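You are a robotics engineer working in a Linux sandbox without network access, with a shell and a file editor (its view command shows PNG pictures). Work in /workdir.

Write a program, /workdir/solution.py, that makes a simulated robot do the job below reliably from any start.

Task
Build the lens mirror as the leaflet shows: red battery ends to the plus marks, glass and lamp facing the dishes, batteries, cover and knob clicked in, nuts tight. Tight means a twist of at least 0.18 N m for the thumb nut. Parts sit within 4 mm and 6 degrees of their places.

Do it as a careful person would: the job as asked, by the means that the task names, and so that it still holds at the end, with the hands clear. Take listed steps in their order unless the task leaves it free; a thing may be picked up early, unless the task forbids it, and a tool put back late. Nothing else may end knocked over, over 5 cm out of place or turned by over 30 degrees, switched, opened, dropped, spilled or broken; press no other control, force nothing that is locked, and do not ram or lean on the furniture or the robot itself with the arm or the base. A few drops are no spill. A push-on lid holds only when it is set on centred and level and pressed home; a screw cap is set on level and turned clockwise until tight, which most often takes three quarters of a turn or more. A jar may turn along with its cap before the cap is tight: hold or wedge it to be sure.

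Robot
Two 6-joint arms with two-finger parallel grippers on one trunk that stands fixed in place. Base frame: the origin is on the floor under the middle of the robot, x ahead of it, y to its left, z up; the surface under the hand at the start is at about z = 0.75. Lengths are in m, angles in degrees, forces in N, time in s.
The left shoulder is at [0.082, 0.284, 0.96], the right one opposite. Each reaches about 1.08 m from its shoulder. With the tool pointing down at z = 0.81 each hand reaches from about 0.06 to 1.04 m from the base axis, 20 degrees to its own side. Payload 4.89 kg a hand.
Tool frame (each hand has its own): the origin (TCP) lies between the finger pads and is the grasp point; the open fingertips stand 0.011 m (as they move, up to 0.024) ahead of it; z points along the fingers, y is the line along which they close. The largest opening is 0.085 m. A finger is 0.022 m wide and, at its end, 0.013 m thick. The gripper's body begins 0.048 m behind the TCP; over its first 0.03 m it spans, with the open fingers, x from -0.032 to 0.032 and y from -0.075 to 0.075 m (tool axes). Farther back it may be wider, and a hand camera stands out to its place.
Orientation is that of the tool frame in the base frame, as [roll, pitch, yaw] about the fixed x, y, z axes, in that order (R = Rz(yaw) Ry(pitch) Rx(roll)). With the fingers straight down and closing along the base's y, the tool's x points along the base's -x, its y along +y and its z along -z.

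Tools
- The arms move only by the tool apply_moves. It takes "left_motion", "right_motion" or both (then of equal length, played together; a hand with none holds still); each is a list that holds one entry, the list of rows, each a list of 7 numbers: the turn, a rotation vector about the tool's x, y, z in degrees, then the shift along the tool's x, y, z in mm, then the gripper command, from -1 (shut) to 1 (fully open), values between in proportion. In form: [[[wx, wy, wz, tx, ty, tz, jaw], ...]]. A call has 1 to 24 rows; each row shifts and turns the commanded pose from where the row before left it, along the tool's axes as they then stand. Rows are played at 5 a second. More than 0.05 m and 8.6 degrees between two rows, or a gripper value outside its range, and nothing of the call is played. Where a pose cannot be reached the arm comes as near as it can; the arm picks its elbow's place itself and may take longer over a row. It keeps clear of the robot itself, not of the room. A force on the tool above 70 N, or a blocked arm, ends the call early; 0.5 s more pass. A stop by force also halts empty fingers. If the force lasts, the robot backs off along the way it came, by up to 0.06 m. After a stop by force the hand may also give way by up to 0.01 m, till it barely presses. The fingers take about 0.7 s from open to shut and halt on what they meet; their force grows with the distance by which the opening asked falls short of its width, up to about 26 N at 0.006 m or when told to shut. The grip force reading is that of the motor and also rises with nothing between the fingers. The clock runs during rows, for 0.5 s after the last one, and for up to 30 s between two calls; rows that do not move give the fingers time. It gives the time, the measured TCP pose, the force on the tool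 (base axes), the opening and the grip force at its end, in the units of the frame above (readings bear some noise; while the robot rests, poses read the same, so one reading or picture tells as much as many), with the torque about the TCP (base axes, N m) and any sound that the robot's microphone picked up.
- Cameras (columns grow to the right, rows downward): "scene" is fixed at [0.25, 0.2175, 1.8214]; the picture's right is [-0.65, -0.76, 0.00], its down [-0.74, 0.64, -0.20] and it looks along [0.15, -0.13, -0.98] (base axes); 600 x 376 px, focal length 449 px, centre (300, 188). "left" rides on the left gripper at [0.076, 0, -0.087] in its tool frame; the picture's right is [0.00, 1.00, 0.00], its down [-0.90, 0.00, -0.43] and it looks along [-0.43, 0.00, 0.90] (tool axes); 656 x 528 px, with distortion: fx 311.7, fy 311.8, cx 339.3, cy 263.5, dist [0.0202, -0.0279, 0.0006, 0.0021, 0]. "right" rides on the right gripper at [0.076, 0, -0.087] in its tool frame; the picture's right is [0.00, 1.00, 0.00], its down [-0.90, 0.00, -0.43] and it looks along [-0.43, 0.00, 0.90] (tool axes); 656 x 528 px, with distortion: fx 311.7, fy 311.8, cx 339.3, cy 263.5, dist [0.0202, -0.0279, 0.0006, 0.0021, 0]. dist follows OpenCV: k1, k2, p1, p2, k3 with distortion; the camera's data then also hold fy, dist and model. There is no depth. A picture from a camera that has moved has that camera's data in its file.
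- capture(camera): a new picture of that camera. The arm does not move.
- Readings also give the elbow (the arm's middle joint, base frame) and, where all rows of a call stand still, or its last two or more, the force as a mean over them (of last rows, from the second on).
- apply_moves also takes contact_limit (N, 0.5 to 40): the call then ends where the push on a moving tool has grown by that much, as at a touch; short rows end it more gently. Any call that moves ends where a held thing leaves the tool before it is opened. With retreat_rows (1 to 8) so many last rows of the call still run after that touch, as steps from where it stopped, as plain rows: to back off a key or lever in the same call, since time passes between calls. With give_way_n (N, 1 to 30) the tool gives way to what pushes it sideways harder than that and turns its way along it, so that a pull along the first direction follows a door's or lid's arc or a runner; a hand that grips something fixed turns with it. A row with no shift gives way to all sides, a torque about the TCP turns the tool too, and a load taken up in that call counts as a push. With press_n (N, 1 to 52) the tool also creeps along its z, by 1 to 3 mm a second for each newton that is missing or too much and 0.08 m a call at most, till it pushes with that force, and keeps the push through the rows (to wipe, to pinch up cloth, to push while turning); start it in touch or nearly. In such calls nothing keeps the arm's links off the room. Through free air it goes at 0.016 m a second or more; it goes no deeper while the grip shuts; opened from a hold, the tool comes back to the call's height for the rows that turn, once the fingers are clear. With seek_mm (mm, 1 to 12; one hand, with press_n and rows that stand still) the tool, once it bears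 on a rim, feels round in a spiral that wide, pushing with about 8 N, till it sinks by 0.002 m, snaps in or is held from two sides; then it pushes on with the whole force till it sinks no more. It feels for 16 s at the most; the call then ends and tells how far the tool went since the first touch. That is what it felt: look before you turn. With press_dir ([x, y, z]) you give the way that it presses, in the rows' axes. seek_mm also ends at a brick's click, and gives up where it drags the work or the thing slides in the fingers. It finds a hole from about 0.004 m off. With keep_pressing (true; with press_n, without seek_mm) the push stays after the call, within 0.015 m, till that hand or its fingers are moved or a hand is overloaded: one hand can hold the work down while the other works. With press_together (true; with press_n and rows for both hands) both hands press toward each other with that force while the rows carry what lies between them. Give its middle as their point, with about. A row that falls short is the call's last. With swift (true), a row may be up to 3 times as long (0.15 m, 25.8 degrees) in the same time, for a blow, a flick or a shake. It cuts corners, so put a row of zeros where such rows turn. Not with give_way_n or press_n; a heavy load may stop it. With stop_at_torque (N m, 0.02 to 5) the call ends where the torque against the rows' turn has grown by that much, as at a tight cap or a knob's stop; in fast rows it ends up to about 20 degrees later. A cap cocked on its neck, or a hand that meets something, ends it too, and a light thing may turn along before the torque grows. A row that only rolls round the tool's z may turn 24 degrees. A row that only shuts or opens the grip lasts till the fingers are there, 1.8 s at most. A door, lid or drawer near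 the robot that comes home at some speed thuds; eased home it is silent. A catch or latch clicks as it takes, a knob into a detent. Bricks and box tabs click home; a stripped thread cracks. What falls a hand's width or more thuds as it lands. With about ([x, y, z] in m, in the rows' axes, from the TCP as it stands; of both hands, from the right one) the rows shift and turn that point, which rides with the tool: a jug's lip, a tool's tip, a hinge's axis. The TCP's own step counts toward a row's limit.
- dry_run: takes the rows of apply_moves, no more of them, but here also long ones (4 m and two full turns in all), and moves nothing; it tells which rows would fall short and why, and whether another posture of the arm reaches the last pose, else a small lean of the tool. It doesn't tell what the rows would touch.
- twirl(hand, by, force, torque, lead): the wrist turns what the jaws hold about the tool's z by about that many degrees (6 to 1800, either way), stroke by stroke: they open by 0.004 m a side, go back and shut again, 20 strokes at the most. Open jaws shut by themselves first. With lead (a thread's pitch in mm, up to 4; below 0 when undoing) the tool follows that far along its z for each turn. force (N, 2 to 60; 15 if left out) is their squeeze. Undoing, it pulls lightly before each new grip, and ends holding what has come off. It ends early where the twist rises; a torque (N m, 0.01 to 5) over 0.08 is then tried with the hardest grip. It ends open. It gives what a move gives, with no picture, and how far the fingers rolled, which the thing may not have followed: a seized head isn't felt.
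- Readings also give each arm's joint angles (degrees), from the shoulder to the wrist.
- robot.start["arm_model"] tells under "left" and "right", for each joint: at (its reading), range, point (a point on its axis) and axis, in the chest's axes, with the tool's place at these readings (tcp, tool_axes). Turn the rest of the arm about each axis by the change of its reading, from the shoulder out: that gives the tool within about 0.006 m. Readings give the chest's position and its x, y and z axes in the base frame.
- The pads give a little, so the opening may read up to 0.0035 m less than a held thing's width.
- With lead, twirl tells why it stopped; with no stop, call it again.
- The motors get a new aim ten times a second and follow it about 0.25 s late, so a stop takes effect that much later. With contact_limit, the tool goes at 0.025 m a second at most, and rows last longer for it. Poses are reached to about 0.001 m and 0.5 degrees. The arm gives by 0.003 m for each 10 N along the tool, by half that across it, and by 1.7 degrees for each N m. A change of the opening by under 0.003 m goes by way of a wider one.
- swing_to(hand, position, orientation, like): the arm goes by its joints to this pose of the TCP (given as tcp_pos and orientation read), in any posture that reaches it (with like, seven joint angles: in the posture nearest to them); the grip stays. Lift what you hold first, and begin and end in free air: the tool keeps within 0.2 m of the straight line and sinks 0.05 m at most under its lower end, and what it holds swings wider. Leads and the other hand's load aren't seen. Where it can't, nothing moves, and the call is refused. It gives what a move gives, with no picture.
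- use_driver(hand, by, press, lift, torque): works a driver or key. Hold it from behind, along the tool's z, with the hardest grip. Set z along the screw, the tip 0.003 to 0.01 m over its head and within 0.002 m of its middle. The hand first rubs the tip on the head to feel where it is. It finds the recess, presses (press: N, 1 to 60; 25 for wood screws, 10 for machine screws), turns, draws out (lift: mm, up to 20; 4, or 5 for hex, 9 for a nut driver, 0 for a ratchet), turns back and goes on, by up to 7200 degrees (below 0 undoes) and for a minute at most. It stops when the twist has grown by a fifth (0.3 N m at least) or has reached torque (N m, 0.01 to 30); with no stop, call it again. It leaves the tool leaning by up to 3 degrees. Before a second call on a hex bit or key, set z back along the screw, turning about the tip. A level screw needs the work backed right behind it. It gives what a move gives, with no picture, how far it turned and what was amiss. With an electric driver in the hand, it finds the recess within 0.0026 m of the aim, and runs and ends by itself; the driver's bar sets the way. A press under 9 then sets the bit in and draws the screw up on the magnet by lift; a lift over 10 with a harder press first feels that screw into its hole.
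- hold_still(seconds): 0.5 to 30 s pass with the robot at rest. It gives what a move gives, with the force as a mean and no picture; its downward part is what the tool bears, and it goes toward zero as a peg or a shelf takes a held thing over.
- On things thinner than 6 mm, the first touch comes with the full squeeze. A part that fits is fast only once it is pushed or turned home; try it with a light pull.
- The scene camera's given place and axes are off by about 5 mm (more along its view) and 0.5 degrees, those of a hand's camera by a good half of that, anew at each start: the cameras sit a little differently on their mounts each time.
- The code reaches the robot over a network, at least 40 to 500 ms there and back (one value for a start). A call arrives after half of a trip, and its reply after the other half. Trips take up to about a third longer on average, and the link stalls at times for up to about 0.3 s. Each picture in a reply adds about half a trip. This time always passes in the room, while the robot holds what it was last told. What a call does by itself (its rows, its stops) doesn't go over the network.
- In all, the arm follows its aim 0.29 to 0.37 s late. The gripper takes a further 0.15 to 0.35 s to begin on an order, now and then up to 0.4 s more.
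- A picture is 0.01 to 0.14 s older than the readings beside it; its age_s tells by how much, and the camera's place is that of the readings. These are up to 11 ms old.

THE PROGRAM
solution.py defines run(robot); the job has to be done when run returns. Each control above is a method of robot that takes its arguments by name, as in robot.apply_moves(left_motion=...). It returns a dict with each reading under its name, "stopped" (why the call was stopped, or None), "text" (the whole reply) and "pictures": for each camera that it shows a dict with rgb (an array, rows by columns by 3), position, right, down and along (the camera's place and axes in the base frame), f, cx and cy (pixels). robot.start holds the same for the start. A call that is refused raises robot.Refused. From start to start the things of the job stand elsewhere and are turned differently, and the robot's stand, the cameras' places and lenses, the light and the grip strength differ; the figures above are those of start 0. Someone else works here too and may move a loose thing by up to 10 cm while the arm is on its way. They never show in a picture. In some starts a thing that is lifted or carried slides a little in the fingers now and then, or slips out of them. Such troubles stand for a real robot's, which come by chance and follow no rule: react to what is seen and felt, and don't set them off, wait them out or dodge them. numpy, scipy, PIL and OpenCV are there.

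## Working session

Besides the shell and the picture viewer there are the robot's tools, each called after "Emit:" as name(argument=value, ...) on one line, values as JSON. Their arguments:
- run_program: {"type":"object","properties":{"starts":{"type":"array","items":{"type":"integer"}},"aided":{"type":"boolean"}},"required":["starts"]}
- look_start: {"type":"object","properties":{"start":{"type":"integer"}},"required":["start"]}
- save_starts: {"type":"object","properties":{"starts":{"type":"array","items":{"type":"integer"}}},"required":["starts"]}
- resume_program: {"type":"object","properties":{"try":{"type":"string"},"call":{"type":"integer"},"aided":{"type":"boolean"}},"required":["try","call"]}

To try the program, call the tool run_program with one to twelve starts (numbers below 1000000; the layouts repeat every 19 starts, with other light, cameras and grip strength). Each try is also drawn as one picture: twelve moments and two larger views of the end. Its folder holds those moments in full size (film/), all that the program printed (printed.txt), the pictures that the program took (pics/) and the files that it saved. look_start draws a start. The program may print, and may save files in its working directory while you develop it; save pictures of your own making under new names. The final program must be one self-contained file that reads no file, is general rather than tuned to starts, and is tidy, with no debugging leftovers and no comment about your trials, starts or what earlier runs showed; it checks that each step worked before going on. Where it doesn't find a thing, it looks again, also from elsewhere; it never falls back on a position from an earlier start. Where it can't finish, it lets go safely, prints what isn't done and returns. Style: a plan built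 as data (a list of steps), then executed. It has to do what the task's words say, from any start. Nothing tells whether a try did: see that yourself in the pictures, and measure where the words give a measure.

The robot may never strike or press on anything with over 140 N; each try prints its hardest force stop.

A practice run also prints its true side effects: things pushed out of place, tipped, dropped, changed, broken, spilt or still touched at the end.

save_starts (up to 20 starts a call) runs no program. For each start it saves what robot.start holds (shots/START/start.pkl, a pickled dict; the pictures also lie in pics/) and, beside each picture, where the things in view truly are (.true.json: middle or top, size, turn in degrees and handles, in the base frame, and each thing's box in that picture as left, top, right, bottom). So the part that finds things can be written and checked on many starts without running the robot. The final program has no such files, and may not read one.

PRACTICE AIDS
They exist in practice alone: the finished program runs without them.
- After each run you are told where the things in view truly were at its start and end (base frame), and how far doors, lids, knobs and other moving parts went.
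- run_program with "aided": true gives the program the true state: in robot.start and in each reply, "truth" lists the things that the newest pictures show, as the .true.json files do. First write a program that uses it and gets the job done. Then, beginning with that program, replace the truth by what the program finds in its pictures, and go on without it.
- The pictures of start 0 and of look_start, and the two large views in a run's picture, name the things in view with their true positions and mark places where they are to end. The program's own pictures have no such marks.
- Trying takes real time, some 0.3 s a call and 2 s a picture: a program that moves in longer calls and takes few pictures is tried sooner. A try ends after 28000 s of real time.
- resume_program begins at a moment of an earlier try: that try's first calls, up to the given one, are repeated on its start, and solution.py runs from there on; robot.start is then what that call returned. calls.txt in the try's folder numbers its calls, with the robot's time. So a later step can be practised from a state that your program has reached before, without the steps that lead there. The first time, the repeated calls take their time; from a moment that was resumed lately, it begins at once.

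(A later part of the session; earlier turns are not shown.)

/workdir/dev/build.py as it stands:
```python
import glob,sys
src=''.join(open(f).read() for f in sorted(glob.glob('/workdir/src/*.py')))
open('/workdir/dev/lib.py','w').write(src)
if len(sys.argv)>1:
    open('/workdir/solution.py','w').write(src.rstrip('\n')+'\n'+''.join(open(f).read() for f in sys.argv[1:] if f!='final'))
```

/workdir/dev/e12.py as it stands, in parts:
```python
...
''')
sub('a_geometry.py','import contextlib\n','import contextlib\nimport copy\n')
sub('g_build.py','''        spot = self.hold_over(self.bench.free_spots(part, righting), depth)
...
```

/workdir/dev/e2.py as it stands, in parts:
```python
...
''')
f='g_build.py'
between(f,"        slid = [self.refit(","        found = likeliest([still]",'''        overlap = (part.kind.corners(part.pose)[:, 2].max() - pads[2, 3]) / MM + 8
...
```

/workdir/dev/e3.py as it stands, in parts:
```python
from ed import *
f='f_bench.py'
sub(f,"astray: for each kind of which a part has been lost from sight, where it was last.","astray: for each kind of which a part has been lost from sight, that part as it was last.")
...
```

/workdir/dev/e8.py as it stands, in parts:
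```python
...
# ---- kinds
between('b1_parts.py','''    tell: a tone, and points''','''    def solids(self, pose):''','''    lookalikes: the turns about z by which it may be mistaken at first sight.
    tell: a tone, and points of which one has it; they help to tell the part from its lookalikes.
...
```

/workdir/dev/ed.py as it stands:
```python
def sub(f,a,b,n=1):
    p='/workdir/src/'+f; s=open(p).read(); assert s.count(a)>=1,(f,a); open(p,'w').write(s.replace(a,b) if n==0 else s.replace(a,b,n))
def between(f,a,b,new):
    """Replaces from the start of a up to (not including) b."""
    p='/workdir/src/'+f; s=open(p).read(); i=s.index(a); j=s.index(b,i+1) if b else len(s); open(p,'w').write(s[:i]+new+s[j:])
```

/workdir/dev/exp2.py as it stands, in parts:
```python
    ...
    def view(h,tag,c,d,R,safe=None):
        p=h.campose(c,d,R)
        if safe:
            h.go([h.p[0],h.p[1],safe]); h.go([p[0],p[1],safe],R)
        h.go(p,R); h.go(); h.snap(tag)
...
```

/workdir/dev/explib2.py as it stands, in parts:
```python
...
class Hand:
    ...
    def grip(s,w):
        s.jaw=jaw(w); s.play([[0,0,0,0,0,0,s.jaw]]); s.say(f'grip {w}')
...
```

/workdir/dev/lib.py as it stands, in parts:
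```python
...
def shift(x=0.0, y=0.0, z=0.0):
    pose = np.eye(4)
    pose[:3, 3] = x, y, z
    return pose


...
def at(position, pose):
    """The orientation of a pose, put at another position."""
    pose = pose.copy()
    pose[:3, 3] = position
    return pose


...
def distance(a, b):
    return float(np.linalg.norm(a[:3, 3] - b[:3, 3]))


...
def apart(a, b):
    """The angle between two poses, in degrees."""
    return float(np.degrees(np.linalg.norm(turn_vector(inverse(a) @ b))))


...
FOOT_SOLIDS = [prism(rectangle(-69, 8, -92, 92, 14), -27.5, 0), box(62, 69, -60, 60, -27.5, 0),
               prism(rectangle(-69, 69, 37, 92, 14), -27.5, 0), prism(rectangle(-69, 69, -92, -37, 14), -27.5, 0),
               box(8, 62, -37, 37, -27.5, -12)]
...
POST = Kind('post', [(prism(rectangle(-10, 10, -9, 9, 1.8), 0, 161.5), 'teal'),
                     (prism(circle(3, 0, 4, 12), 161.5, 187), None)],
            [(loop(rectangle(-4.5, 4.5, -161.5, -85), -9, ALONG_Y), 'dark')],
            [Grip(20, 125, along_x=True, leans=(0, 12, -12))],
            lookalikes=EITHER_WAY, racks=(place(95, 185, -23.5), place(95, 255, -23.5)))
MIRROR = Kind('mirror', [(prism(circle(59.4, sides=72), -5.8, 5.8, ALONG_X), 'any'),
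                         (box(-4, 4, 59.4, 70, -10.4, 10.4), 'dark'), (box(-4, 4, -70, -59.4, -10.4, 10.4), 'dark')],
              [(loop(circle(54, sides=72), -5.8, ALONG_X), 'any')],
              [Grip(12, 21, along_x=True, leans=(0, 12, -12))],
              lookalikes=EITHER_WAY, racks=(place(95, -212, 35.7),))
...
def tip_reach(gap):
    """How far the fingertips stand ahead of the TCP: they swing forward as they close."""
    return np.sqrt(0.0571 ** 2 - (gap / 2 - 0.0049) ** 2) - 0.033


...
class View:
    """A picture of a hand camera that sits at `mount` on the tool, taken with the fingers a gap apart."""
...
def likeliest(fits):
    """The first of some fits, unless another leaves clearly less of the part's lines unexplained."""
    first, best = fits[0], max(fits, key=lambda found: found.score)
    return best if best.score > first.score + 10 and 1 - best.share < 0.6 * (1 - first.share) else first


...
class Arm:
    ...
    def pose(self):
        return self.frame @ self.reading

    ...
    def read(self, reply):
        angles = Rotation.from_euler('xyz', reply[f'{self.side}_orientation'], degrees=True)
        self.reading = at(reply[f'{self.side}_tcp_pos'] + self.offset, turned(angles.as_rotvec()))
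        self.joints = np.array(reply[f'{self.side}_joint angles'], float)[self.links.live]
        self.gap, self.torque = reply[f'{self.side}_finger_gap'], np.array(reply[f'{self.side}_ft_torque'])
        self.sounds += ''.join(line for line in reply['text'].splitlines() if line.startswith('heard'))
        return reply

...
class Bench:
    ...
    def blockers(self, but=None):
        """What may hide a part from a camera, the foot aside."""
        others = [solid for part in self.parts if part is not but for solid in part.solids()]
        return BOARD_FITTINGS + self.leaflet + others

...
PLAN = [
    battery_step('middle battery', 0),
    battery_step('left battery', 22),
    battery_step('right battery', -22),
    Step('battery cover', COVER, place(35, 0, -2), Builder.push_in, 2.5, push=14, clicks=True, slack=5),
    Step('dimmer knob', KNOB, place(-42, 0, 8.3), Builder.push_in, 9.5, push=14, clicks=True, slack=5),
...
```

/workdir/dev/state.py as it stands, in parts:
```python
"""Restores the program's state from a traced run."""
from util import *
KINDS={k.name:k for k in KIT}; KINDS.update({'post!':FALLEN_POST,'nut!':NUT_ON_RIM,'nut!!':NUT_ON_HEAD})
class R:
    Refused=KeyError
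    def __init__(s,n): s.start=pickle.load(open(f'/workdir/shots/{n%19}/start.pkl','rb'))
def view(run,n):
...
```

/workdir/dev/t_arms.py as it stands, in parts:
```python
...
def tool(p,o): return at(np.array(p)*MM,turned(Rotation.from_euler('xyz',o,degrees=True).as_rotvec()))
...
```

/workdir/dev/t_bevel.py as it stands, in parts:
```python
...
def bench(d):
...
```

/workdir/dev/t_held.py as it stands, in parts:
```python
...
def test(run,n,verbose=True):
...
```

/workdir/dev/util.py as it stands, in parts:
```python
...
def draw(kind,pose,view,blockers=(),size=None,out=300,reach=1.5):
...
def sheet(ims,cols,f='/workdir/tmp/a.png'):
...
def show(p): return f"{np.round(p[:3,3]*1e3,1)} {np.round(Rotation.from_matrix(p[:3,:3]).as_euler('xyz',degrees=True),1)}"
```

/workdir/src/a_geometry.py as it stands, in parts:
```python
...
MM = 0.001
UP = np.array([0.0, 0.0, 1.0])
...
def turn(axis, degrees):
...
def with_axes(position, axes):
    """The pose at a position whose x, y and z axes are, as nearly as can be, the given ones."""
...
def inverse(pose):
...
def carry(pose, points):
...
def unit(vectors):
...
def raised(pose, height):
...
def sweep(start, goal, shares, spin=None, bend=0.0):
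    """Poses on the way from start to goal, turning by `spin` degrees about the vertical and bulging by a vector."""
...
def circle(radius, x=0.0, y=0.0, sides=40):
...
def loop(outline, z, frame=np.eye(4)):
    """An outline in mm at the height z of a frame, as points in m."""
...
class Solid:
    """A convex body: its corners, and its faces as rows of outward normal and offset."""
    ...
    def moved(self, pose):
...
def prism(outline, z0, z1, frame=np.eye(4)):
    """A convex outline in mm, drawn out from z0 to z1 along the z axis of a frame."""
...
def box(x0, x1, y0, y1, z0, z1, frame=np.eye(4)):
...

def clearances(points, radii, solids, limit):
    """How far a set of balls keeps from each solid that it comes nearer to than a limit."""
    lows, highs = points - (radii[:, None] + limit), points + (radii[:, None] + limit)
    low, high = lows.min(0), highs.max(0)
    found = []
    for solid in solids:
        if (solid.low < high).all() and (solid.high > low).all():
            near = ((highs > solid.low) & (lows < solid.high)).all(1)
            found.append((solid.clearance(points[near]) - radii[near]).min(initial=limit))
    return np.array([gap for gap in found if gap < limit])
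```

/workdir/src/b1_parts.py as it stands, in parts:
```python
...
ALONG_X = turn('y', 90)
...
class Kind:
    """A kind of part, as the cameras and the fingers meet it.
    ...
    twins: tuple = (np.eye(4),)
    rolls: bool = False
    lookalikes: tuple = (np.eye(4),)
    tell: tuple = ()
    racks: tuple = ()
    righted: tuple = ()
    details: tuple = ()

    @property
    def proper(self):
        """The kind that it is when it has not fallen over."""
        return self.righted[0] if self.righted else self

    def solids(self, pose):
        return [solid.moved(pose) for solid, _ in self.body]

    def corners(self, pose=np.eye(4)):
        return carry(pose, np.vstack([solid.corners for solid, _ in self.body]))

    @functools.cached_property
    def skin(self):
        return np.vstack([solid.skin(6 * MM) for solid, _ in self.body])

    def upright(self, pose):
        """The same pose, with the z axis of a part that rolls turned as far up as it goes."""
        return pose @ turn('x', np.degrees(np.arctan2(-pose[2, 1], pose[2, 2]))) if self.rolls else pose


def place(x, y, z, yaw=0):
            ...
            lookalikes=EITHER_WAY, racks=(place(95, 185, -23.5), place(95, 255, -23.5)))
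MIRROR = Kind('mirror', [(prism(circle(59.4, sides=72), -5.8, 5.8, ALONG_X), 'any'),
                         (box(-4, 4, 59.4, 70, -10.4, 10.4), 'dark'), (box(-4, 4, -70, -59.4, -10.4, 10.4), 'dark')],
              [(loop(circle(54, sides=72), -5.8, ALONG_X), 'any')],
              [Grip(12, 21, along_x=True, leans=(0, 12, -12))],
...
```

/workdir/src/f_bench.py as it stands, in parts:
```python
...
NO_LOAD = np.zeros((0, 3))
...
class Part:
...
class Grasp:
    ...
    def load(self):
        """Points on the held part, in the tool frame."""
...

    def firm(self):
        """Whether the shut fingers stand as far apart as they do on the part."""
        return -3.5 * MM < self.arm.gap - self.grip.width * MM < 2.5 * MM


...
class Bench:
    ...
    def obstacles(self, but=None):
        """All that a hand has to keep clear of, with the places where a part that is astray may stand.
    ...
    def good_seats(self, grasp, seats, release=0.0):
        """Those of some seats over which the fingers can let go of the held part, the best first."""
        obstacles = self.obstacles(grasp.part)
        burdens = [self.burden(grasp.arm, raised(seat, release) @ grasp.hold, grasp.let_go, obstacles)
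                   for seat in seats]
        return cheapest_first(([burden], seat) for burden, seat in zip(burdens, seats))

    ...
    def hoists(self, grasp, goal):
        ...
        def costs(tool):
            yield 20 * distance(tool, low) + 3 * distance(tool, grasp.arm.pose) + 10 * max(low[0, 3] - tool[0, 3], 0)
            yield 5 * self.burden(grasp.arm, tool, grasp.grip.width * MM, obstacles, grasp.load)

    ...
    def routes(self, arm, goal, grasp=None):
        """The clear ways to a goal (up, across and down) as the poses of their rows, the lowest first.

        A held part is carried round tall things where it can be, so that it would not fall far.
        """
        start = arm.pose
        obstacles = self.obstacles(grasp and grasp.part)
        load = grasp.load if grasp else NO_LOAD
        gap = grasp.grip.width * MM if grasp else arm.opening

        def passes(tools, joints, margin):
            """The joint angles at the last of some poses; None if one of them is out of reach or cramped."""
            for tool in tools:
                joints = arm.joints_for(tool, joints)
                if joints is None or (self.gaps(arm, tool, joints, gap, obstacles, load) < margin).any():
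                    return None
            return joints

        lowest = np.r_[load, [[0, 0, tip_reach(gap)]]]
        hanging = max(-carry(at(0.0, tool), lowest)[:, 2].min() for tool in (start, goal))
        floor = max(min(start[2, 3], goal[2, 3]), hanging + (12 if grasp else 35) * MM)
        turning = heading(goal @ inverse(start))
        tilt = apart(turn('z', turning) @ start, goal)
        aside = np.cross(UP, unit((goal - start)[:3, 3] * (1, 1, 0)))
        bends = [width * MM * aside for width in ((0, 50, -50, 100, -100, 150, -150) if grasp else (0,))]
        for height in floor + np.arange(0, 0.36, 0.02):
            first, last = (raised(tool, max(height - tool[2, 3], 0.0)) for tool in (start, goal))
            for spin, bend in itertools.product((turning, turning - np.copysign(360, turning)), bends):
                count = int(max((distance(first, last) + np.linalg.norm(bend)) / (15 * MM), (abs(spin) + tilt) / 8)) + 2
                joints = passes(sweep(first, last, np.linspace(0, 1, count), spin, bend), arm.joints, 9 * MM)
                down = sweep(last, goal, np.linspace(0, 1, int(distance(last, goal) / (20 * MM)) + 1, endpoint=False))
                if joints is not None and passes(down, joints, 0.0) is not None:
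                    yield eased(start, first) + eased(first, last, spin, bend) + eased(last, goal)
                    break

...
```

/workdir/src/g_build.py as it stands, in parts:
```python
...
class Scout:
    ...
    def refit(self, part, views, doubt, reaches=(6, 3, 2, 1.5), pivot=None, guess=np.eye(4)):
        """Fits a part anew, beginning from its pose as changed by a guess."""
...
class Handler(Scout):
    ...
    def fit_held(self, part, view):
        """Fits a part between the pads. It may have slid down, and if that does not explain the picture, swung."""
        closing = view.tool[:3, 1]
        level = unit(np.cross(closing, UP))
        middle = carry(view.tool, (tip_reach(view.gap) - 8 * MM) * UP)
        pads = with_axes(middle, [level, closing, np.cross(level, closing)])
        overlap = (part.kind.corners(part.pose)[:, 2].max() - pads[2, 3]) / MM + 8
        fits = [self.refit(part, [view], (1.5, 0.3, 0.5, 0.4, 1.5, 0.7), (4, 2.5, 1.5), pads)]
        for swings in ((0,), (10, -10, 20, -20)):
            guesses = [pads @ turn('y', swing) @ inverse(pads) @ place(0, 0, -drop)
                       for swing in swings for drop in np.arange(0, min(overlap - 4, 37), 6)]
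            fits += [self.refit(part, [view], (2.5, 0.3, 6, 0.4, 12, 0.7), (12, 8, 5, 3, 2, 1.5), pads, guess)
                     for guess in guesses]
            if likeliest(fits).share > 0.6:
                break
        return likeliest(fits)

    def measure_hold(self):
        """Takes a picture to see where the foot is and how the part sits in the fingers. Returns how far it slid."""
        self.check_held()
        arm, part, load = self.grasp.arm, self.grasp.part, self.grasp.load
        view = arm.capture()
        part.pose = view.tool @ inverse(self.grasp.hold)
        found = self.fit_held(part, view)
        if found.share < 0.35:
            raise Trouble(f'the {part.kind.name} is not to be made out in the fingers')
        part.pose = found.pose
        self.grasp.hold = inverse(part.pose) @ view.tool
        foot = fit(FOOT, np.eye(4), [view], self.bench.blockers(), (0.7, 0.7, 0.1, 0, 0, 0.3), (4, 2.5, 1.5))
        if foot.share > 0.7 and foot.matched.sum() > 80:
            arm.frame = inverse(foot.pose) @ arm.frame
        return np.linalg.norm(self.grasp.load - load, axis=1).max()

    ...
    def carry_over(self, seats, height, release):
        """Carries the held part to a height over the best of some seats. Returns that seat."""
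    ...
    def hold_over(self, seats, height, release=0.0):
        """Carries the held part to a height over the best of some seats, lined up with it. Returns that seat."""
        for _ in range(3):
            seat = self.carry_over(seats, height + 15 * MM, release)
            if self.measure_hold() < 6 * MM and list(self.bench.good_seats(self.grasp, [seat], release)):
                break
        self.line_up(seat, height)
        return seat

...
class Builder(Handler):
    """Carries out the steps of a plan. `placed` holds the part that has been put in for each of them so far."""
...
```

```bash
cd /workdir/dev; cat > e1.py <<'E'
from ed import *
sub('a_geometry.py','''def clearances(''','''def bevelled(rim, face, frame):
    """A disc round the z axis of a frame. Its rim and its faces are each given as radius and half thickness, in mm."""
    corners = [loop(circle(radius, sides=72), side * half) for side in (-1, 1) for radius, half in (rim, face)]
    return Solid(np.vstack(corners), prism(circle(rim[0]), -face[1], face[1]).faces).moved(frame)


def clearances(''')
sub('b1_parts.py','''MIRROR = Kind('mirror', [(prism(circle(59.4, sides=72), -5.8, 5.8, ALONG_X), 'any'),
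                         (box(-4, 4, 59.4, 70, -10.4, 10.4), 'dark'), (box(-4, 4, -70, -59.4, -10.4, 10.4), 'dark')],
              [(loop(circle(54, sides=72), -5.8, ALONG_X), 'any')],''','''MIRROR = Kind('mirror', [(bevelled((59.4, 4.2), (55.7, 6.1), ALONG_X), 'any'),
                         *((box(-4.3, 3.5, 59.4 * side, 70.2 * side, -10.2, 10.2), 'dark') for side in (1, -1))],
              [(loop(circle(54, sides=72), -6.1, ALONG_X), 'any')],''')
sub('f_bench.py','''    def firm(self):''','''    @property
    def leeway(self):
        """The room to leave under a tall part, which may slide far down before it is out of the fingers."""
        overlap = self.part.kind.corners()[:, 2].max() - carry(self.hold, tip_reach(self.grip.width * MM) * UP)[2]
        return np.clip(overlap - 12 * MM, 0.0, 25 * MM)

    @property
    def low_load(self):
        """The load, slid down by the leeway."""
        return carry(inverse(raised(self.hold, self.leeway)), self.part.kind.skin)

    def firm(self):''')
sub('f_bench.py','''        obstacles = self.obstacles(grasp.part)
        low = raised(goal, 13 * MM - carry(goal, grasp.load)[:, 2].min())
''','''        obstacles, load = self.obstacles(grasp.part), grasp.low_load
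        low = raised(goal, 13 * MM - carry(goal, load)[:, 2].min())
''')
sub('f_bench.py','grasp.grip.width * MM, obstacles, grasp.load)','grasp.grip.width * MM, obstacles, load)')
sub('f_bench.py','''        load = grasp.load if grasp else NO_LOAD
''','''        load, low_load = (grasp.load, grasp.low_load) if grasp else (NO_LOAD, NO_LOAD)
''')
sub('f_bench.py','''        def passes(tools, joints, margin):''','''        def passes(tools, joints, held, margin):''')
sub('f_bench.py','gap, obstacles, load) < margin','gap, obstacles, held) < margin')
sub('f_bench.py','lowest = np.r_[load, [[','lowest = np.r_[low_load, [[')
sub('f_bench.py','''                joints = passes(sweep(first, last, np.linspace(0, 1, count), spin, bend), arm.joints, 9 * MM)
''','''                joints = passes(sweep(first, last, np.linspace(0, 1, count), spin, bend), arm.joints, low_load, 9 * MM)
''')
sub('f_bench.py','passes(down, joints, 0.0)','passes(down, joints, load, 0.0)')
between('g_build.py','''        """Fits a part between the pads.''','''    def measure_hold''','''        """Fits a part between the pads. It may have slid down, and if that does not explain the picture, swung.

        The further it has slid, the more play it has.
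        """
        closing = view.tool[:3, 1]
        level = unit(np.cross(closing, UP))
        middle = carry(view.tool, (tip_reach(view.gap) - 8 * MM) * UP)
        pads = with_axes(middle, [level, closing, np.cross(level, closing)])
        overlap = (part.kind.corners(part.pose)[:, 2].max() - pads[2, 3]) / MM + 8
        fits = [self.refit(part, [view], (1.5, 0.3, 0.5, 0.4, 1.5, 0.7), (4, 2.5, 1.5), pads)]
        for swings in ((0,), (10, -10, 20, -20, 30, -30, 40, -40)[:8 if overlap > 25 else 4]):
            for swing, drop in itertools.product(swings, np.arange(0, min(overlap - 4, 37), 6)):
                guess, play = pads @ turn('y', swing) @ inverse(pads) @ place(0, 0, -drop), 1 + drop / 18
                doubt = (2.5, 0.3 * play, 6, 0.4 * play, 12, 0.7 * play)
                fits.append(self.refit(part, [view], doubt, (12, 8, 5, 3, 2, 1.5), pads, guess))
            found = likeliest(fits)
            if found.share > (0.6 if found is fits[0] else 0.75):
                break
        return found

''')
sub('g_build.py','seat = self.carry_over(seats, height + 15 * MM, release)','seat = self.carry_over(seats, height + 15 * MM + self.grasp.leeway, release)')
E
python e1.py && python build.py && python t_held.py 020_start51 80 81 && python t_held.py 018_start34 65 66 && python t_held.py 018_start39 80 81
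cat > t_reg.py <<'E'
import sys,importlib,glob,pickle,time,cv2,numpy as np
L=importlib.import_module(sys.argv[1])
KINDS={k.name:k for k in L.KIT}; KINDS.update({'post!':L.FALLEN_POST,'nut!':L.NUT_ON_RIM,'nut!!':L.NUT_ON_HEAD})
class R:
    Refused=KeyError
    start=pickle.load(open('/workdir/shots/0/start.pkl','rb'))
out={}
for run in sorted(glob.glob('/workdir/runs/020_start*')+glob.glob('/workdir/runs/018_start*')+glob.glob('/workdir/runs/017_start26')):
    for f in sorted(glob.glob(run+'/v*.pkl')):
        d=pickle.load(open(f,'rb'))
        if not d['held']: continue
        v=L.View({**d['picture'],'rgb':cv2.imread(f[:-3]+'png')[:,:,::-1]},d['mount'],d['gap']).place(d['frame'],d['error'])
        b=L.Builder(R,L.PLAN); b.bench.parts=[L.Part(KINDS[k],p,bl) for k,p,bl in d['parts']]; b.bench.leaflet=[L.Solid(*l) for l in d['leaflets']]
        part=b.bench.parts[d['held'][0]]; part.pose=v.tool@L.inverse(d['held'][1])
        t=time.time(); r=b.fit_held(part,v); out[f[14:-4]]=(part.kind.name,part.pose,r.pose,r.share,time.time()-t)
pickle.dump(out,open(f'/workdir/tmp/reg_{sys.argv[1]}.pkl','wb'))
E
export OMP_NUM_THREADS=1; (time python t_reg.py lib_old) > ../tmp/o1.txt 2>&1 & (time python t_reg.py lib) > ../tmp/o2.txt 2>&1; wait; cat ../tmp/o1.txt ../tmp/o2.txt
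```

```text
020_start51 80 mirror 0.72 [204] moved [  0.1 -36.8 -25. ] [-37.7   0.1   3.2] 5.9
020_start51 81 mirror 0.7 [204] moved [ -0.2 -37.  -25.6] [-37.7   0.4   3.2] 5.7
018_start34 65 mirror 0.82 [138] moved [ -0.5   0.1 -20. ] [-0.6  0.   0.8] 0.8
018_start34 66 mirror 0.82 [138] moved [-0.1  0.  -0.2] [-0.3  0.   0.4] 0.4
018_start39 80 mirror 0.79 [131] moved [-0.1 -0.5 -5.2] [-3.1  0.   0.1] 0.7
018_start39 81 mirror 0.76 [139] moved [-0.1  0.6 -0.2] [ 0.7 -0.   0.2] 0.6

real	2m55.209s
user	2m51.087s
sys	0m1.293s

real	3m1.926s
user	2m58.572s
sys	0m0.938s
```

```bash
cd /workdir/dev; cat > t_regcmp.py <<'E'
from util import *
A=pickle.load(open('../tmp/reg_lib_old.pkl','rb')); B=pickle.load(open('../tmp/reg_lib.pkl','rb'))
print(len(A))
M=[]
for k in A:
    n,p0,a,sa,_=A[k]; _,_,b,sb,t=B[k]
    d,an=distance(a,b)*1e3,apart(a,b)
    if n=='mirror': M.append((*((b-a)[:3,3]*1e3),*Rotation.from_matrix((b@inverse(a))[:3,:3]).as_euler('xyz',degrees=True),sa,sb))
    if d>1.5 or an>2: print(k,n,round(sa,2),round(sb,2),'old',show(at((a-p0)[:3,3],a@inverse(p0))),'new',show(at((b-p0)[:3,3],b@inverse(p0))),round(t,1))
M=np.array(M); print(len(M),np.round(np.median(M,0),2),np.round(np.percentile(M,[10,90],axis=0),2))
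E
python t_regcmp.py
```

```text
718
018_start35/v068 mirror 0.75 0.83 old [-0.1 -0.2  0.2] [-0.5 -0.   0.1] new [-0.2 -1.6  1.1] [-6.8  0.   0.3] 0.6
018_start36/v064 mirror 0.74 0.84 old [0.  0.  0.3] [ 0.1 -0.  -0. ] new [-0.  -1.2  1.9] [-2.8  0.   0.1] 0.6
018_start39/v080 mirror 0.79 0.79 old [-0.  -0.6 -5. ] [-5.7  0.   0.1] new [-0.1 -0.5 -5.2] [-3.1  0.   0.1] 0.5
018_start42/v059 post 0.84 0.92 old [ 0.4  0.9 -0.1] [ 0.4 -0.2 -0. ] new [ 0.4  0.8 -8.7] [ 0.5 -0.2 -0. ] 0.5
020_start43/v044 knob 0.75 0.79 old [-0.1  0.4  0. ] [-5.  -2.9  0.1] new [ 1.1 -1.5 -1.6] [-13.8  -7.8   1. ] 0.2
020_start44/v049 knob 0.75 1.0 old [ 0.3  0.5 -0.7] [ 3.5 -3.5 -0.1] new [ 0.5  0.7 -0.7] [ 5.8 -5.8 -0.2] 0.2
020_start44/v072 post 0.93 0.93 old [ 0.1 -0.7 -9.5] [-0.7 -0.1  0. ] new [ 0.1  1.3 -2.2] [ 0.4 -0.  -0. ] 0.4
020_start47/v071 mirror 0.84 0.71 old [-0.5 -1.8  1.8] [-2.8 -0.   0.1] new [-0.4 -0.7  0.1] [-0.5 -0.   0. ] 0.5
020_start51/v080 mirror 0.25 0.72 old [-0.2  0.3 -0. ] [ 0.2 -0.   0.7] new [  0.1 -36.8 -25. ] [-37.7   0.1   3.2] 5.3
020_start51/v081 mirror 0.26 0.7 old [-0.2  0.2 -0. ] [ 0.2 -0.   0.7] new [ -0.2 -37.  -25.6] [-37.7   0.4   3.2] 4.0
020_start53/v065 mirror 0.77 0.86 old [-0.1  0.4  0.2] [-0.2  0.   0.2] new [ 0.1 -0.8 -1.9] [-8.2  0.1  0.1] 0.5
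56 [-0.01  0.02 -0.04 -0.06  0.    0.04  0.78  0.74] [[-0.07 -0.78 -0.3  -0.97 -0.   -0.08  0.69  0.66]
 [ 0.08  0.21  0.03  0.41  0.    0.15  0.84  0.82]]
```

```bash
cd /workdir/dev; cat > t_h2.py <<'E'
from t_held import *
ims=[]
for run,n in (('018_start35',68),('020_start53',65),('018_start36',64),('020_start47',71)):
    v=view(run,n); d=v.d
    b=Builder(R(0),PLAN)
    b.bench.parts=[Part(KINDS[k],p,bl) for k,p,bl in d['parts']]; b.bench.leaflet=[Solid(*l) for l in d['leaflets']]
    part=b.bench.parts[d['held'][0]]; part.pose=v.tool@inverse(d['held'][1])
    f=b.fit_held(part,v)
    closing=v.tool[:3,1]; level=unit(np.cross(closing,UP)); middle=carry(v.tool,(tip_reach(v.gap)-8*MM)*UP)
    pads=with_axes(middle,[level,closing,np.cross(level,closing)])
    g=b.refit(part,[v],(1.5,0.3,0.5,0.4,1.5,0.7),(4,2.5,1.5),pads)
    print(g.share,g.seen,f.share,f.seen)
    ims+=[cv2.resize(draw(part.kind,x.pose,v,b.bench.blockers(part)+FOOT_SOLIDS,out=800)[:,290:510],None,fx=1,fy=1) for x in (g,f)]
sheet(ims,8)
E
python t_h2.py
```

```text
0.6912751677852349 [149] 0.8311688311688312 [154]
0.7407407407407407 [135] 0.8581560283687943 [141]
0.7099236641221374 [131] 0.8449612403100775 [129]
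0.7092198581560284 [141] 0.7092198581560284 [141]
```

View /workdir/tmp/a.png

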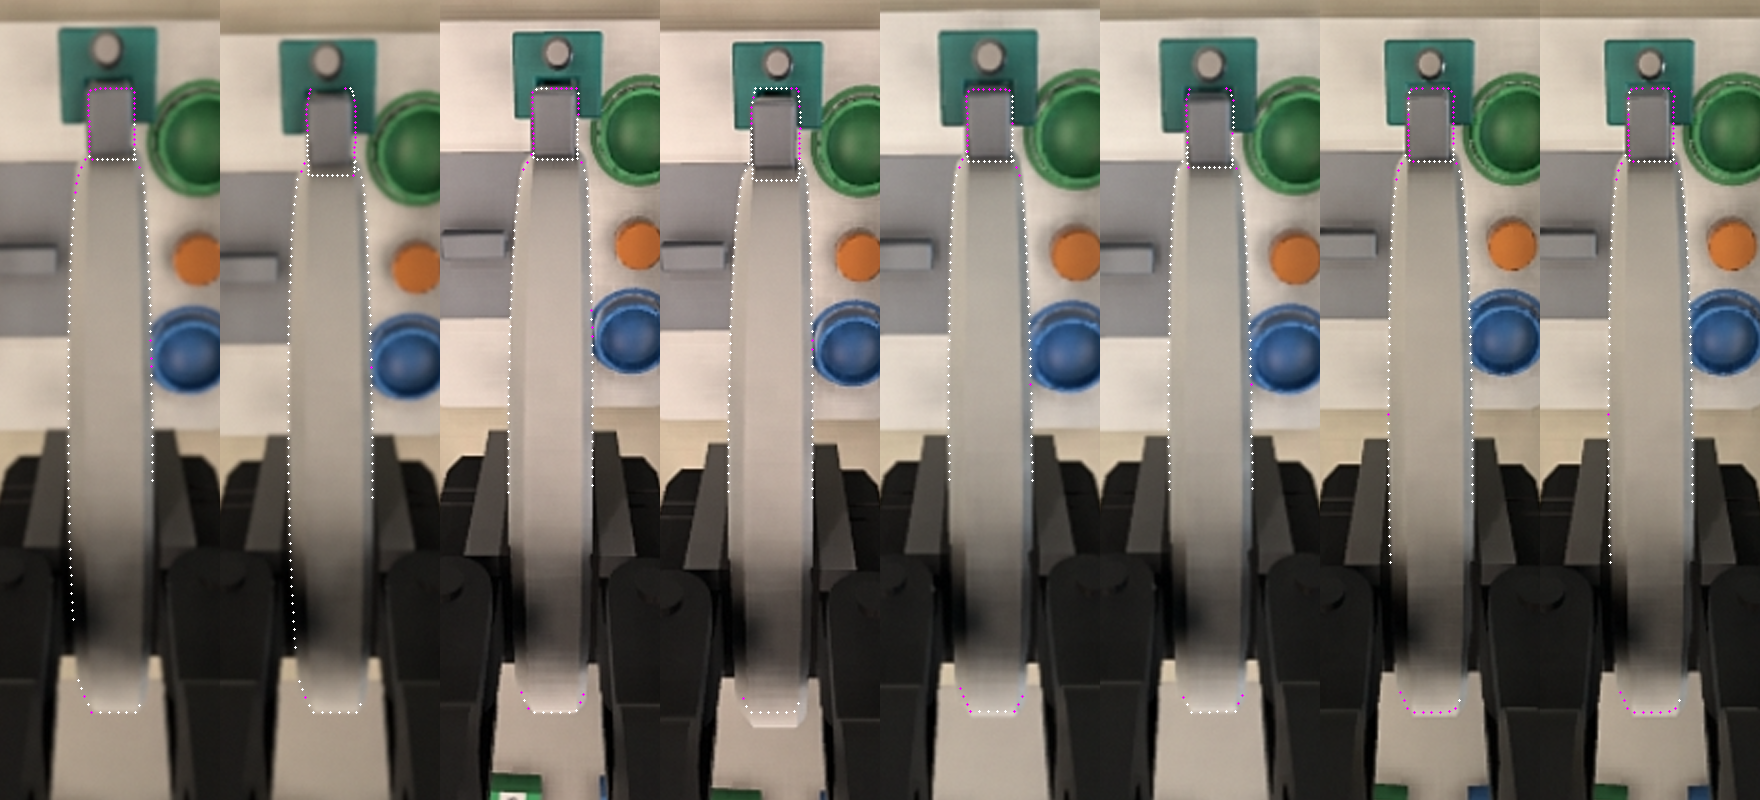

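```bash
cd /workdir/dev; sed -n '/def tone/,/^$/p' ../src/c_vision.py; awk '/STEP left post/{c=1} /STEP mirror/{c=0} c' ../runs/020_start44/trace.txt | grep "HELD\|HOLD\|height\|pic" | cut -c1-150; cat > t_ear.py <<'E'
from state import *
S=[]
for run in sorted(glob.glob('/workdir/runs/020_start*')+glob.glob('/workdir/runs/018_start*')+glob.glob('/workdir/runs/017_start*')):
    for f in sorted(glob.glob(run+'/v*.pkl')):
        d=pickle.load(open(f,'rb'))
        if d['held'] and d['parts'][d['held'][0]][0]=='mirror': S.append((run[14:],int(f[-7:-4])))
tone=sys.argv[1]
MIRROR.body[1:]=[(s,tone) for s,_ in MIRROR.body[1:]]
sh=[]
for run,n in S:
    v=view(run,n); d=v.d
    b=Builder(R(0),PLAN)
    b.bench.parts=[Part(KINDS[k],p,bl) for k,p,bl in d['parts']]; b.bench.leaflet=[Solid(*l) for l in d['leaflets']]
    part=b.bench.parts[d['held'][0]]; part.pose=v.tool@inverse(d['held'][1])
    f=b.fit_held(part,v); sh.append(f.share)
    if distance(f.pose,part.pose)>1.5*MM or apart(f.pose,part.pose)>1.5: print(tone,run,n,round(f.share,2),show(at((f.pose-part.pose)[:3,3],f.pose@inverse(part.pose))))
print(tone,len(S),np.round(np.percentile(sh,[0,10,50,90]),2))
E
export OMP_NUM_THREADS=1; python t_ear.py any > ../tmp/o1.txt & python t_ear.py grey > ../tmp/o2.txt; wait; cat ../tmp/o1.txt ../tmp/o2.txt
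```

```text
    def tone(colours, name):
        """How strongly colours have a tone: about 0 on the table and 1 on a part of that tone."""
        red, green, blue = np.moveaxis(colours, -1, 0)
        total = red + green + blue + 0.15
        on_red, on_green, on_blue, on_light = TONES[name]
        return (on_red * red + on_green * green + on_blue * blue) * 3 / total + on_light * np.log(total / 3)

[490 919]    pic v071 left drift 0.23
[504 940]    pic v072 left drift 0.33
[504 940]   HELD 0.93 [90] [-3.0,69.1,9.6] [-1.1,0.2,0.2] 0.6 
[504 940]   HOLD slid 9.7 [-0.0,-1.4,158.5] [-179.9,-0.7,90.0] frame [472.6,-70.6,784.3] [0.0,0.0,-0.1]
[507 943]    pic v073 left drift 0.41
[507 943]   HELD 0.87 [91] [-3.6,72.7,18.0] [0.1,-0.1,0.2] 0.6 
[507 943]   HOLD slid 0.1 [-0.0,-1.5,158.4] [-179.9,-0.7,89.9] frame [472.6,-70.6,784.3] [0.0,0.0,-0.1]
[510 947]    pic v074 left drift 0.48
[510 947]   HELD 0.88 [92] [-3.5,73.1,3.1] [0.6,0.0,-0.3] 0.6 
[510 947]   HOLD slid 1.5 [-0.0,-1.4,158.4] [-180.0,-0.1,90.0] frame [472.6,-70.6,784.3] [0.0,0.0,-0.1]
[515 954]    pic v075 left drift 0.33
[515 954]   HELD 0.89 [93] [-4.2,70.8,3.4] [-0.3,0.1,0.1] 0.5 
[515 954]   HOLD slid 1.3 [-0.0,-1.5,158.4] [-180.0,-0.6,89.9] frame [472.6,-70.6,784.3] [0.0,0.0,-0.1]
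[520 963]   height 13.2
[522 967]   height 11.9
[522 967]   height 11.9
[522 967]   height 11.9
[529 976]    pic v076 left drift 0.09
[532 981]    pic v077 left drift 0.43
any 017_start26 92 0.9 [-0.1 -1.3  1.1] [ 0.  -0.   0.3]
any 018_start34 65 0.88 [ -0.4  -0.7 -19.2] [ 1.4 -0.   0.7]
any 018_start38 67 0.82 [-0.1  0.   0.1] [ 1.8 -0.   0.1]
any 018_start39 80 0.89 [-0.2 -0.3 -5.3] [ 1.1 -0.   0.3]
any 018_start41 65 0.9 [  0.7  -0.5 -13.6] [-3.4  0.   0.3]
any 020_start49 70 0.91 [-0.1 -0.5  0.3] [ 2.4 -0.   0.3]
any 020_start50 68 0.81 [-0.3 -1.8  2. ] [ 0.5 -0.   0.1]
any 020_start51 80 0.71 [  0.1 -36.8 -24.9] [-37.7   0.1   3.2]
any 020_start51 81 0.7 [ -0.2 -37.  -25.6] [-37.7   0.4   3.2]
any 78 [0.67 0.75 0.83 0.89]
grey 017_start21 66 0.86 [-0.3 -1.1  1.1] [-3.1 -0.   0.4]
grey 018_start34 65 0.83 [ -0.4  -0.5 -19.4] [-1.7  0.   0.7]
grey 018_start39 80 0.76 [-0.1 -0.6 -5.2] [-3.   0.   0.2]
grey 020_start51 80 0.69 [  0.1 -36.8 -25. ] [-37.6   0.1   3.2]
grey 020_start51 81 0.67 [ -0.2 -37.  -25.6] [-37.7   0.4   3.2]
grey 78 [0.59 0.65 0.71 0.76]
```

```bash
cd /workdir/dev; awk '/STEP mirror/{c=1} /STEP lamp/{c=0} c' ../runs/018_start41/trace.txt | grep "HELD\|HOLD\|height\|pic" | cut -c1-150; echo; python - <<'E'
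import glob,re
for f in sorted(glob.glob('/workdir/runs/0[12][078]_start*/trace.txt')):
    if '/010' in f: continue
    t=open(f).read(); o=[]
    for s in re.split(r'STEP ',t)[1:]:
        n=s.split('\n')[0]
        if n in('right post','left post','mirror','lamp bar') and 'height' in s: o.append(n[:6]+' '+re.findall(r'height (\S+)',s)[-1]+'/'+'%.0f'%sum(map(float,re.findall(r'slid (\S+)',s)[:1])))
    print(f[14:25],o)
E
sed -i "s/70.2 \* side, -10.2, 10.2), 'dark')/70.2 * side, -10.2, 10.2), 'any')/" ../src/b1_parts.py; python build.py; cat > t_h3.py <<'E'
from t_held import *
sheet([test('020_start44',n) for n in (72,73,75)]+[test('020_start44',67),test('018_start41',65),test('020_start50',68),test('020_start49',70),test('018_start39',80)],4)
E
python t_h3.py
```

```text
[454 809]    pic v064 right drift 0.13
[466 832]    pic v065 right drift 0.1
[466 832]   HELD 0.73 [159] [-4.5,1.0,171.4] [-0.7,0.3,0.3] 0.4 
[466 832]   HOLD slid 1.4 [0.0,-0.1,44.5] [180.0,0.9,-90.2] frame [372.8,29.4,783.5] [-0.0,0.0,0.0]
[472 839]    pic v066 right drift 0.27
[472 839]   HELD 0.73 [161] [-4.9,0.8,155.9] [-0.4,0.2,-0.1] 0.3 
[472 839]   HOLD slid 0.9 [0.1,-0.4,44.4] [180.0,1.5,-90.3] frame [372.8,29.4,783.5] [-0.0,0.0,0.0]
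[477 848]   height 72.05
[479 858]   height 0.55
[480 860]   height 0.45
[487 871]    pic v067 right drift 0.23
[490 876]    pic v068 right drift 0.24

017_start19 ['right  -0.42/0', 'left p -1.49/0', 'mirror 0.59/0', 'lamp b -0.13/0']
017_start20 ['right  -1.38/0', 'right  -1.06/0', 'left p -0.63/0', 'mirror 1.36/0', 'lamp b 0.28/0']
017_start21 ['right  -0.8/0', 'left p -0.98/0', 'mirror 0.45/0', 'lamp b 0.11/0']
017_start22 ['right  -1.1/0', 'left p -1.56/0', 'mirror 1.25/0', 'lamp b 0.21/0']
017_start23 ['right  -0.31/0', 'left p -0.48/0', 'mirror 0.02/0', 'lamp b 0.06/0']
017_start24 ['right  -0.7/0', 'left p -0.99/0', 'mirror 1.75/0', 'lamp b 0.0/0']
017_start25 ['right  -0.05/0', 'left p -0.64/0', 'mirror 0.66/0', 'lamp b 0.43/0']
017_start26 ['right  -0.65/0', 'left p -1.34/0', 'mirror 0.71/0', 'lamp b 0.27/0']
017_start27 ['right  -0.19/0', 'left p -0.62/0', 'mirror 0.12/0', 'lamp b 0.06/0']
017_start28 ['right  -0.22/0', 'left p -0.78/0', 'mirror 0.66/0', 'lamp b 0.42/0']
017_start29 ['right  -0.62/0', 'left p -0.68/0', 'mirror 0.41/0', 'lamp b -0.19/0']
017_start30 ['right  -0.97/0', 'left p -1.3/0', 'mirror 0.49/0', 'lamp b 0.26/0']
018_start31 ['right  -0.22/1', 'left p -0.36/1', 'mirror 0.37/1', 'lamp b 0.12/1']
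018_start32 ['right  -0.99/1', 'left p -0.72/1', 'mirror 1.0/1', 'lamp b 0.13/1']
018_start33 ['right  -1.05/1', 'left p -1.29/1', 'mirror 0.44/1', 'lamp b 0.61/2']
018_start34 ['right  -1.05/1', 'left p -1.54/1', 'mirror 1.94/21', 'lamp b 0.31/0']
018_start35 ['right  -1.69/1', 'left p -0.4/1', 'mirror 0.29/1', 'lamp b -0.12/5']
018_start36 ['right  -0.28/1', 'left p -0.01/1', 'mirror -0.58/1', 'lamp b 0.32/2']
018_start37 ['right  -0.63/1', 'left p -0.25/2', 'mirror 0.54/0', 'lamp b -0.1/1']
018_start38 ['right  -0.12/1', 'left p -0.62/1', 'mirror 2.42/1', 'lamp b 0.33/5']
018_start39 ['right  -0.24/1', 'left p -0.48/1', 'mirror 6.14/12', 'lamp b 0.21/1']
018_start40 ['right  -1.16/3', 'left p -0.94/1', 'mirror 0.2/1', 'lamp b 0.16/1']
018_start41 ['right  1.09/0', 'left p -0.76/2', 'mirror 0.45/1', 'lamp b 0.05/0']
018_start42 ['right  27.96/2', 'right  -0.04/7', 'left p -0.22/0', 'mirror 0.52/0', 'lamp b 0.5/3']
020_start43 ['right  -0.77/0', 'left p -0.52/1', 'mirror 1.0/1', 'lamp b 0.18/1']
020_start44 ['right  -0.71/1', 'left p 11.9/10', 'mirror 0.72/2', 'lamp b 0.0/1']
020_start45 ['right  0.0/1', 'left p -0.16/1', 'mirror 0.78/1', 'lamp b 0.23/1']
020_start46 ['right  -0.19/1', 'left p -0.01/1', 'mirror 0.33/1', 'lamp b 0.44/1']
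020_start47 ['right  -8.06/1', 'left p -0.0/1', 'mirror 0.7/6', 'lamp b -0.07/0']
020_start48 ['right  -0.79/1', 'left p -0.85/1', 'mirror 0.39/2', 'lamp b 0.1/1']
020_start49 ['right  -0.72/1', 'left p -1.57/3', 'mirror 0.32/2', 'lamp b 0.03/1']
020_start50 ['right  0.26/1', 'left p -0.45/1', 'mirror -0.61/2', 'lamp b 0.06/1']
020_start51 ['right  -0.17/14', 'left p -0.99/1']
020_start52 ['right  -0.05/1', 'left p -1.15/1', 'mirror 1.3/1', 'lamp b 0.28/1']
020_start53 ['right  -0.78/1', 'left p 1.34/1', 'mirror 0.71/1', 'lamp b 0.46/1']
020_start54 ['right  -0.48/1', 'left p -0.47/1', 'mirror 0.45/1', 'lamp b -0.23/0']
020_start44 72 post 0.93 [88] moved [ 0.1  1.3 -2.2] [ 0.4 -0.  -0. ] 0.3
020_start44 73 post 0.87 [91] moved [-0.  0.  0.] [-0. -0.  0.] 0.3
020_start44 75 post 0.89 [93] moved [ 0.1 -1.3  0. ] [-0.5 -0.   0. ] 0.3
020_start44 67 post 0.89 [183] moved [-0.   0.8 -3.3] [ 0.7  0.  -0.1] 0.4
018_start41 65 mirror 0.9 [139] moved [  0.7  -0.5 -13.6] [-3.4  0.   0.3] 0.4
020_start50 68 mirror 0.81 [150] moved [-0.3 -1.8  2. ] [ 0.5 -0.   0.1] 0.4
020_start49 70 mirror 0.91 [138] moved [-0.1 -0.5  0.3] [ 2.4 -0.   0.3] 0.4
018_start39 80 mirror 0.89 [128] moved [-0.2 -0.3 -5.3] [ 1.1 -0.   0.3] 0.4
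```

View /workdir/tmp/a.png

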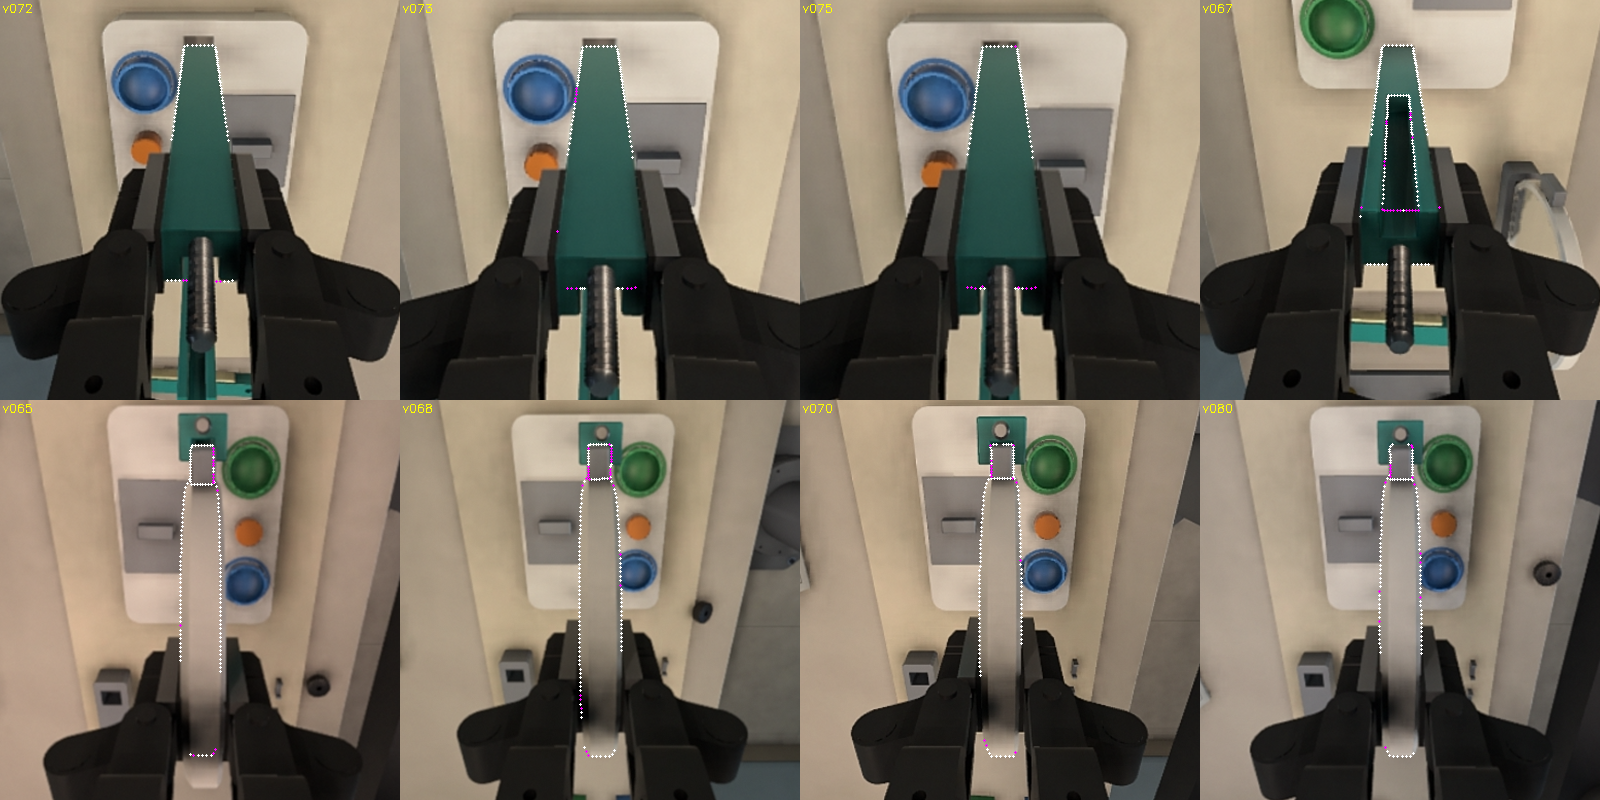

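```bash
cd /workdir/dev; sed -n '/^TONES/,/^$/p' ../src/c_vision.py; cat > t_bench.py <<'E'
"""In-hand fit against known offsets. usage: t_bench.py kind variant"""
from state import *
import lib,re
kind=sys.argv[1]; variants=sys.argv[2:]
SKIP={'018_start34','018_start39','020_start51'} if kind=='mirror' else {'018_start42','017_start26','020_start51'}
S=[]
for run in sorted(glob.glob('/workdir/runs/020_start*')+glob.glob('/workdir/runs/018_start*')+glob.glob('/workdir/runs/017_start*')):
    if run[14:] in SKIP: continue
    first={}
    for f in sorted(glob.glob(run+'/v*.pkl')):
        d=pickle.load(open(f,'rb'))
        if d['held'] and d['parts'][d['held'][0]][0]==kind:
            if d['step'] not in first: first[d['step']]=[d['held'][1],0]
            first[d['step']][1]+=1
            if first[d['step']][1]<=(2 if kind=='mirror' else 1): S.append((run[14:],int(f[-7:-4]),first[d['step']][0]))
V=[(run,n,hold,view(run,n)) for run,n,hold in S]
for var in variants:
    exec(open('variants.py').read())
    for name,dz,sw in (('none',0,0),('z8',8,0),('z20s8',20,8)):
        errs=[];sh=[];t=time.time()
        for i,(run,n,hold,v) in enumerate(V):
            if name!='none' and i%2: continue
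            d=v.d; b=Builder(R(0),PLAN)
            b.bench.parts=[Part(KINDS[k],p,bl) for k,p,bl in d['parts']]; b.bench.leaflet=[Solid(*l) for l in d['leaflets']]
            part=b.bench.parts[d['held'][0]]; true=v.tool@inverse(hold)
            tips=v.tool@shift(z=0.016)
            part.pose=raised(tips@turn('y',sw*(1 if i%4 else -1))@inverse(tips)@true,dz*MM)
            f=b.fit_held(part,v); sh.append(f.share)
            e=(f.pose-true)[:3,3]*1e3; errs.append((np.hypot(*e[:2]),abs(e[2]),apart(f.pose,true),run[-2:]+'/%d'%n))
        bad=[f'{k}:{a:.0f},{z:.0f},{an:.0f}' for a,z,an,k in errs if a>4.5 or z>3.5 or an>3.5]
        print(kind,var,name,len(errs),'bad',len(bad),'med',np.round(np.median([e[:3] for e in errs],0),1),'share',np.round(np.percentile(sh,[0,50]),2),round(time.time()-t),'s',' '.join(bad[:8]),flush=True)
E
cat > variants.py <<'E'
if kind=='mirror':
    MIRROR.body[1:]=[(s,var.split('-')[0]) for s,_ in MIRROR.body[1:]]
else:
    POST.body[1]=(POST.body[1][0],None if var.split('-')[0]=='none' else var.split('-')[0])
E
python - <<'E'
from ed import *
sub('g_build.py','place(0, 0, -drop), 1 + drop / 18','place(0, 0, -drop), 1 if drop < 30 else 3')
E
python build.py; export OMP_NUM_THREADS=1; timeout 560 python t_bench.py mirror any grey dark > ../tmp/o1.txt 2>&1 & timeout 560 python t_bench.py post none any dark > ../tmp/o2.txt 2>&1; wait; cat ../tmp/o1.txt ../tmp/o2.txt
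```

```text
TONES = {'warm': (1, 0, -1, 0), 'red': (1, -1, 0, 0), 'teal': (-1, 1, 0, 0), 'green': (-0.5, 1, -0.5, 0),
         'blue': (-0.5, -0.5, 1, 0), 'grey': (-2, 0, 2, -0.4), 'dark': (0, 0, 0, -1.5), 'light': (0, 0, 0, 1.5)}

mirror any none 66 bad 3 med [0.5 0.1 0.5] share [0.67 0.81] 44 s 21/65:1,13,2 41/65:1,12,3 43/69:0,12,1
mirror any z8 33 bad 5 med [0.7 1.  0.8] share [0.77 0.83] 34 s 19/69:1,17,2 22/65:0,14,3 37/69:3,3,6 41/65:1,14,3 43/69:1,13,1
mirror any z20s8 33 bad 7 med [0.8 0.9 0.9] share [0.78 0.85] 48 s 22/65:11,3,26 25/69:0,0,5 33/72:1,1,5 41/65:1,1,6 43/69:2,12,0 44/79:1,0,6 52/68:1,2,4
mirror grey none 66 bad 1 med [0.5 0.2 0.3] share [0.54 0.69] 87 s 22/66:2,15,2
mirror grey z8 33 bad 15 med [1.  0.7 3.2] share [0.66 0.76] 177 s 21/65:2,0,6 22/65:1,0,4 26/91:1,2,4 27/65:2,2,5 29/76:1,1,4 32/70:1,0,4 33/72:0,2,4 35/67:1,1,4
mirror grey z20s8 33 bad 12 med [0.9 0.9 3.1] share [0.69 0.76] 147 s 21/65:2,3,8 22/65:1,0,5 26/91:1,2,4 27/65:2,2,5 29/76:1,1,4 33/72:0,2,4 37/69:3,5,9 40/65:2,1,4
post none none 66 bad 1 med [0.8 0.1 0.4] share [0.79 0.86] 27 s 44/72:1,10,1
post none z8 33 bad 15 med [1.1 1.8 0.6] share [0.71 0.85] 28 s 19/59:1,8,0 20/56:1,5,1 23/55:0,8,0 25/59:2,8,1 27/55:1,8,1 29/64:2,8,1 35/55:1,8,1 38/55:1,8,1
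post none z20s8 33 bad 6 med [0.9 0.6 0.4] share [0.79 0.85] 23 s 20/56:1,4,1 35/55:2,7,1 39/70:1,5,2 41/55:1,6,0 43/59:3,11,3 44/64:2,4,1
post any none 66 bad 0 med [0.8 0.1 0.4] share [0.61 0.8 ] 60 s 
post any z8 33 bad 22 med [1.5 7.8 0.9] share [0.61 0.77] 33 s 23/55:0,8,1 24/55:1,8,0 25/59:2,8,1 27/55:3,8,1 28/55:2,8,1 29/64:2,8,1 30/55:1,8,0 31/58:3,8,1
post any z20s8 33 bad 0 med [0.8 0.9 0.6] share [0.77 0.82] 35 s 
post dark none 66 bad 0 med [0.8 0.1 0.4] share [0.58 0.79] 57 s 
post dark z8 33 bad 25 med [1.5 7.8 0.8] share [0.61 0.72] 26 s 21/55:1,8,1 23/55:1,8,1 25/59:2,8,1 27/55:3,8,1 28/55:2,8,1 29/64:2,8,1 31/58:2,8,1 32/59:1,8,1
post dark z20s8 33 bad 0 med [0.7 0.8 0.5] share [0.76 0.81] 27 s 
```

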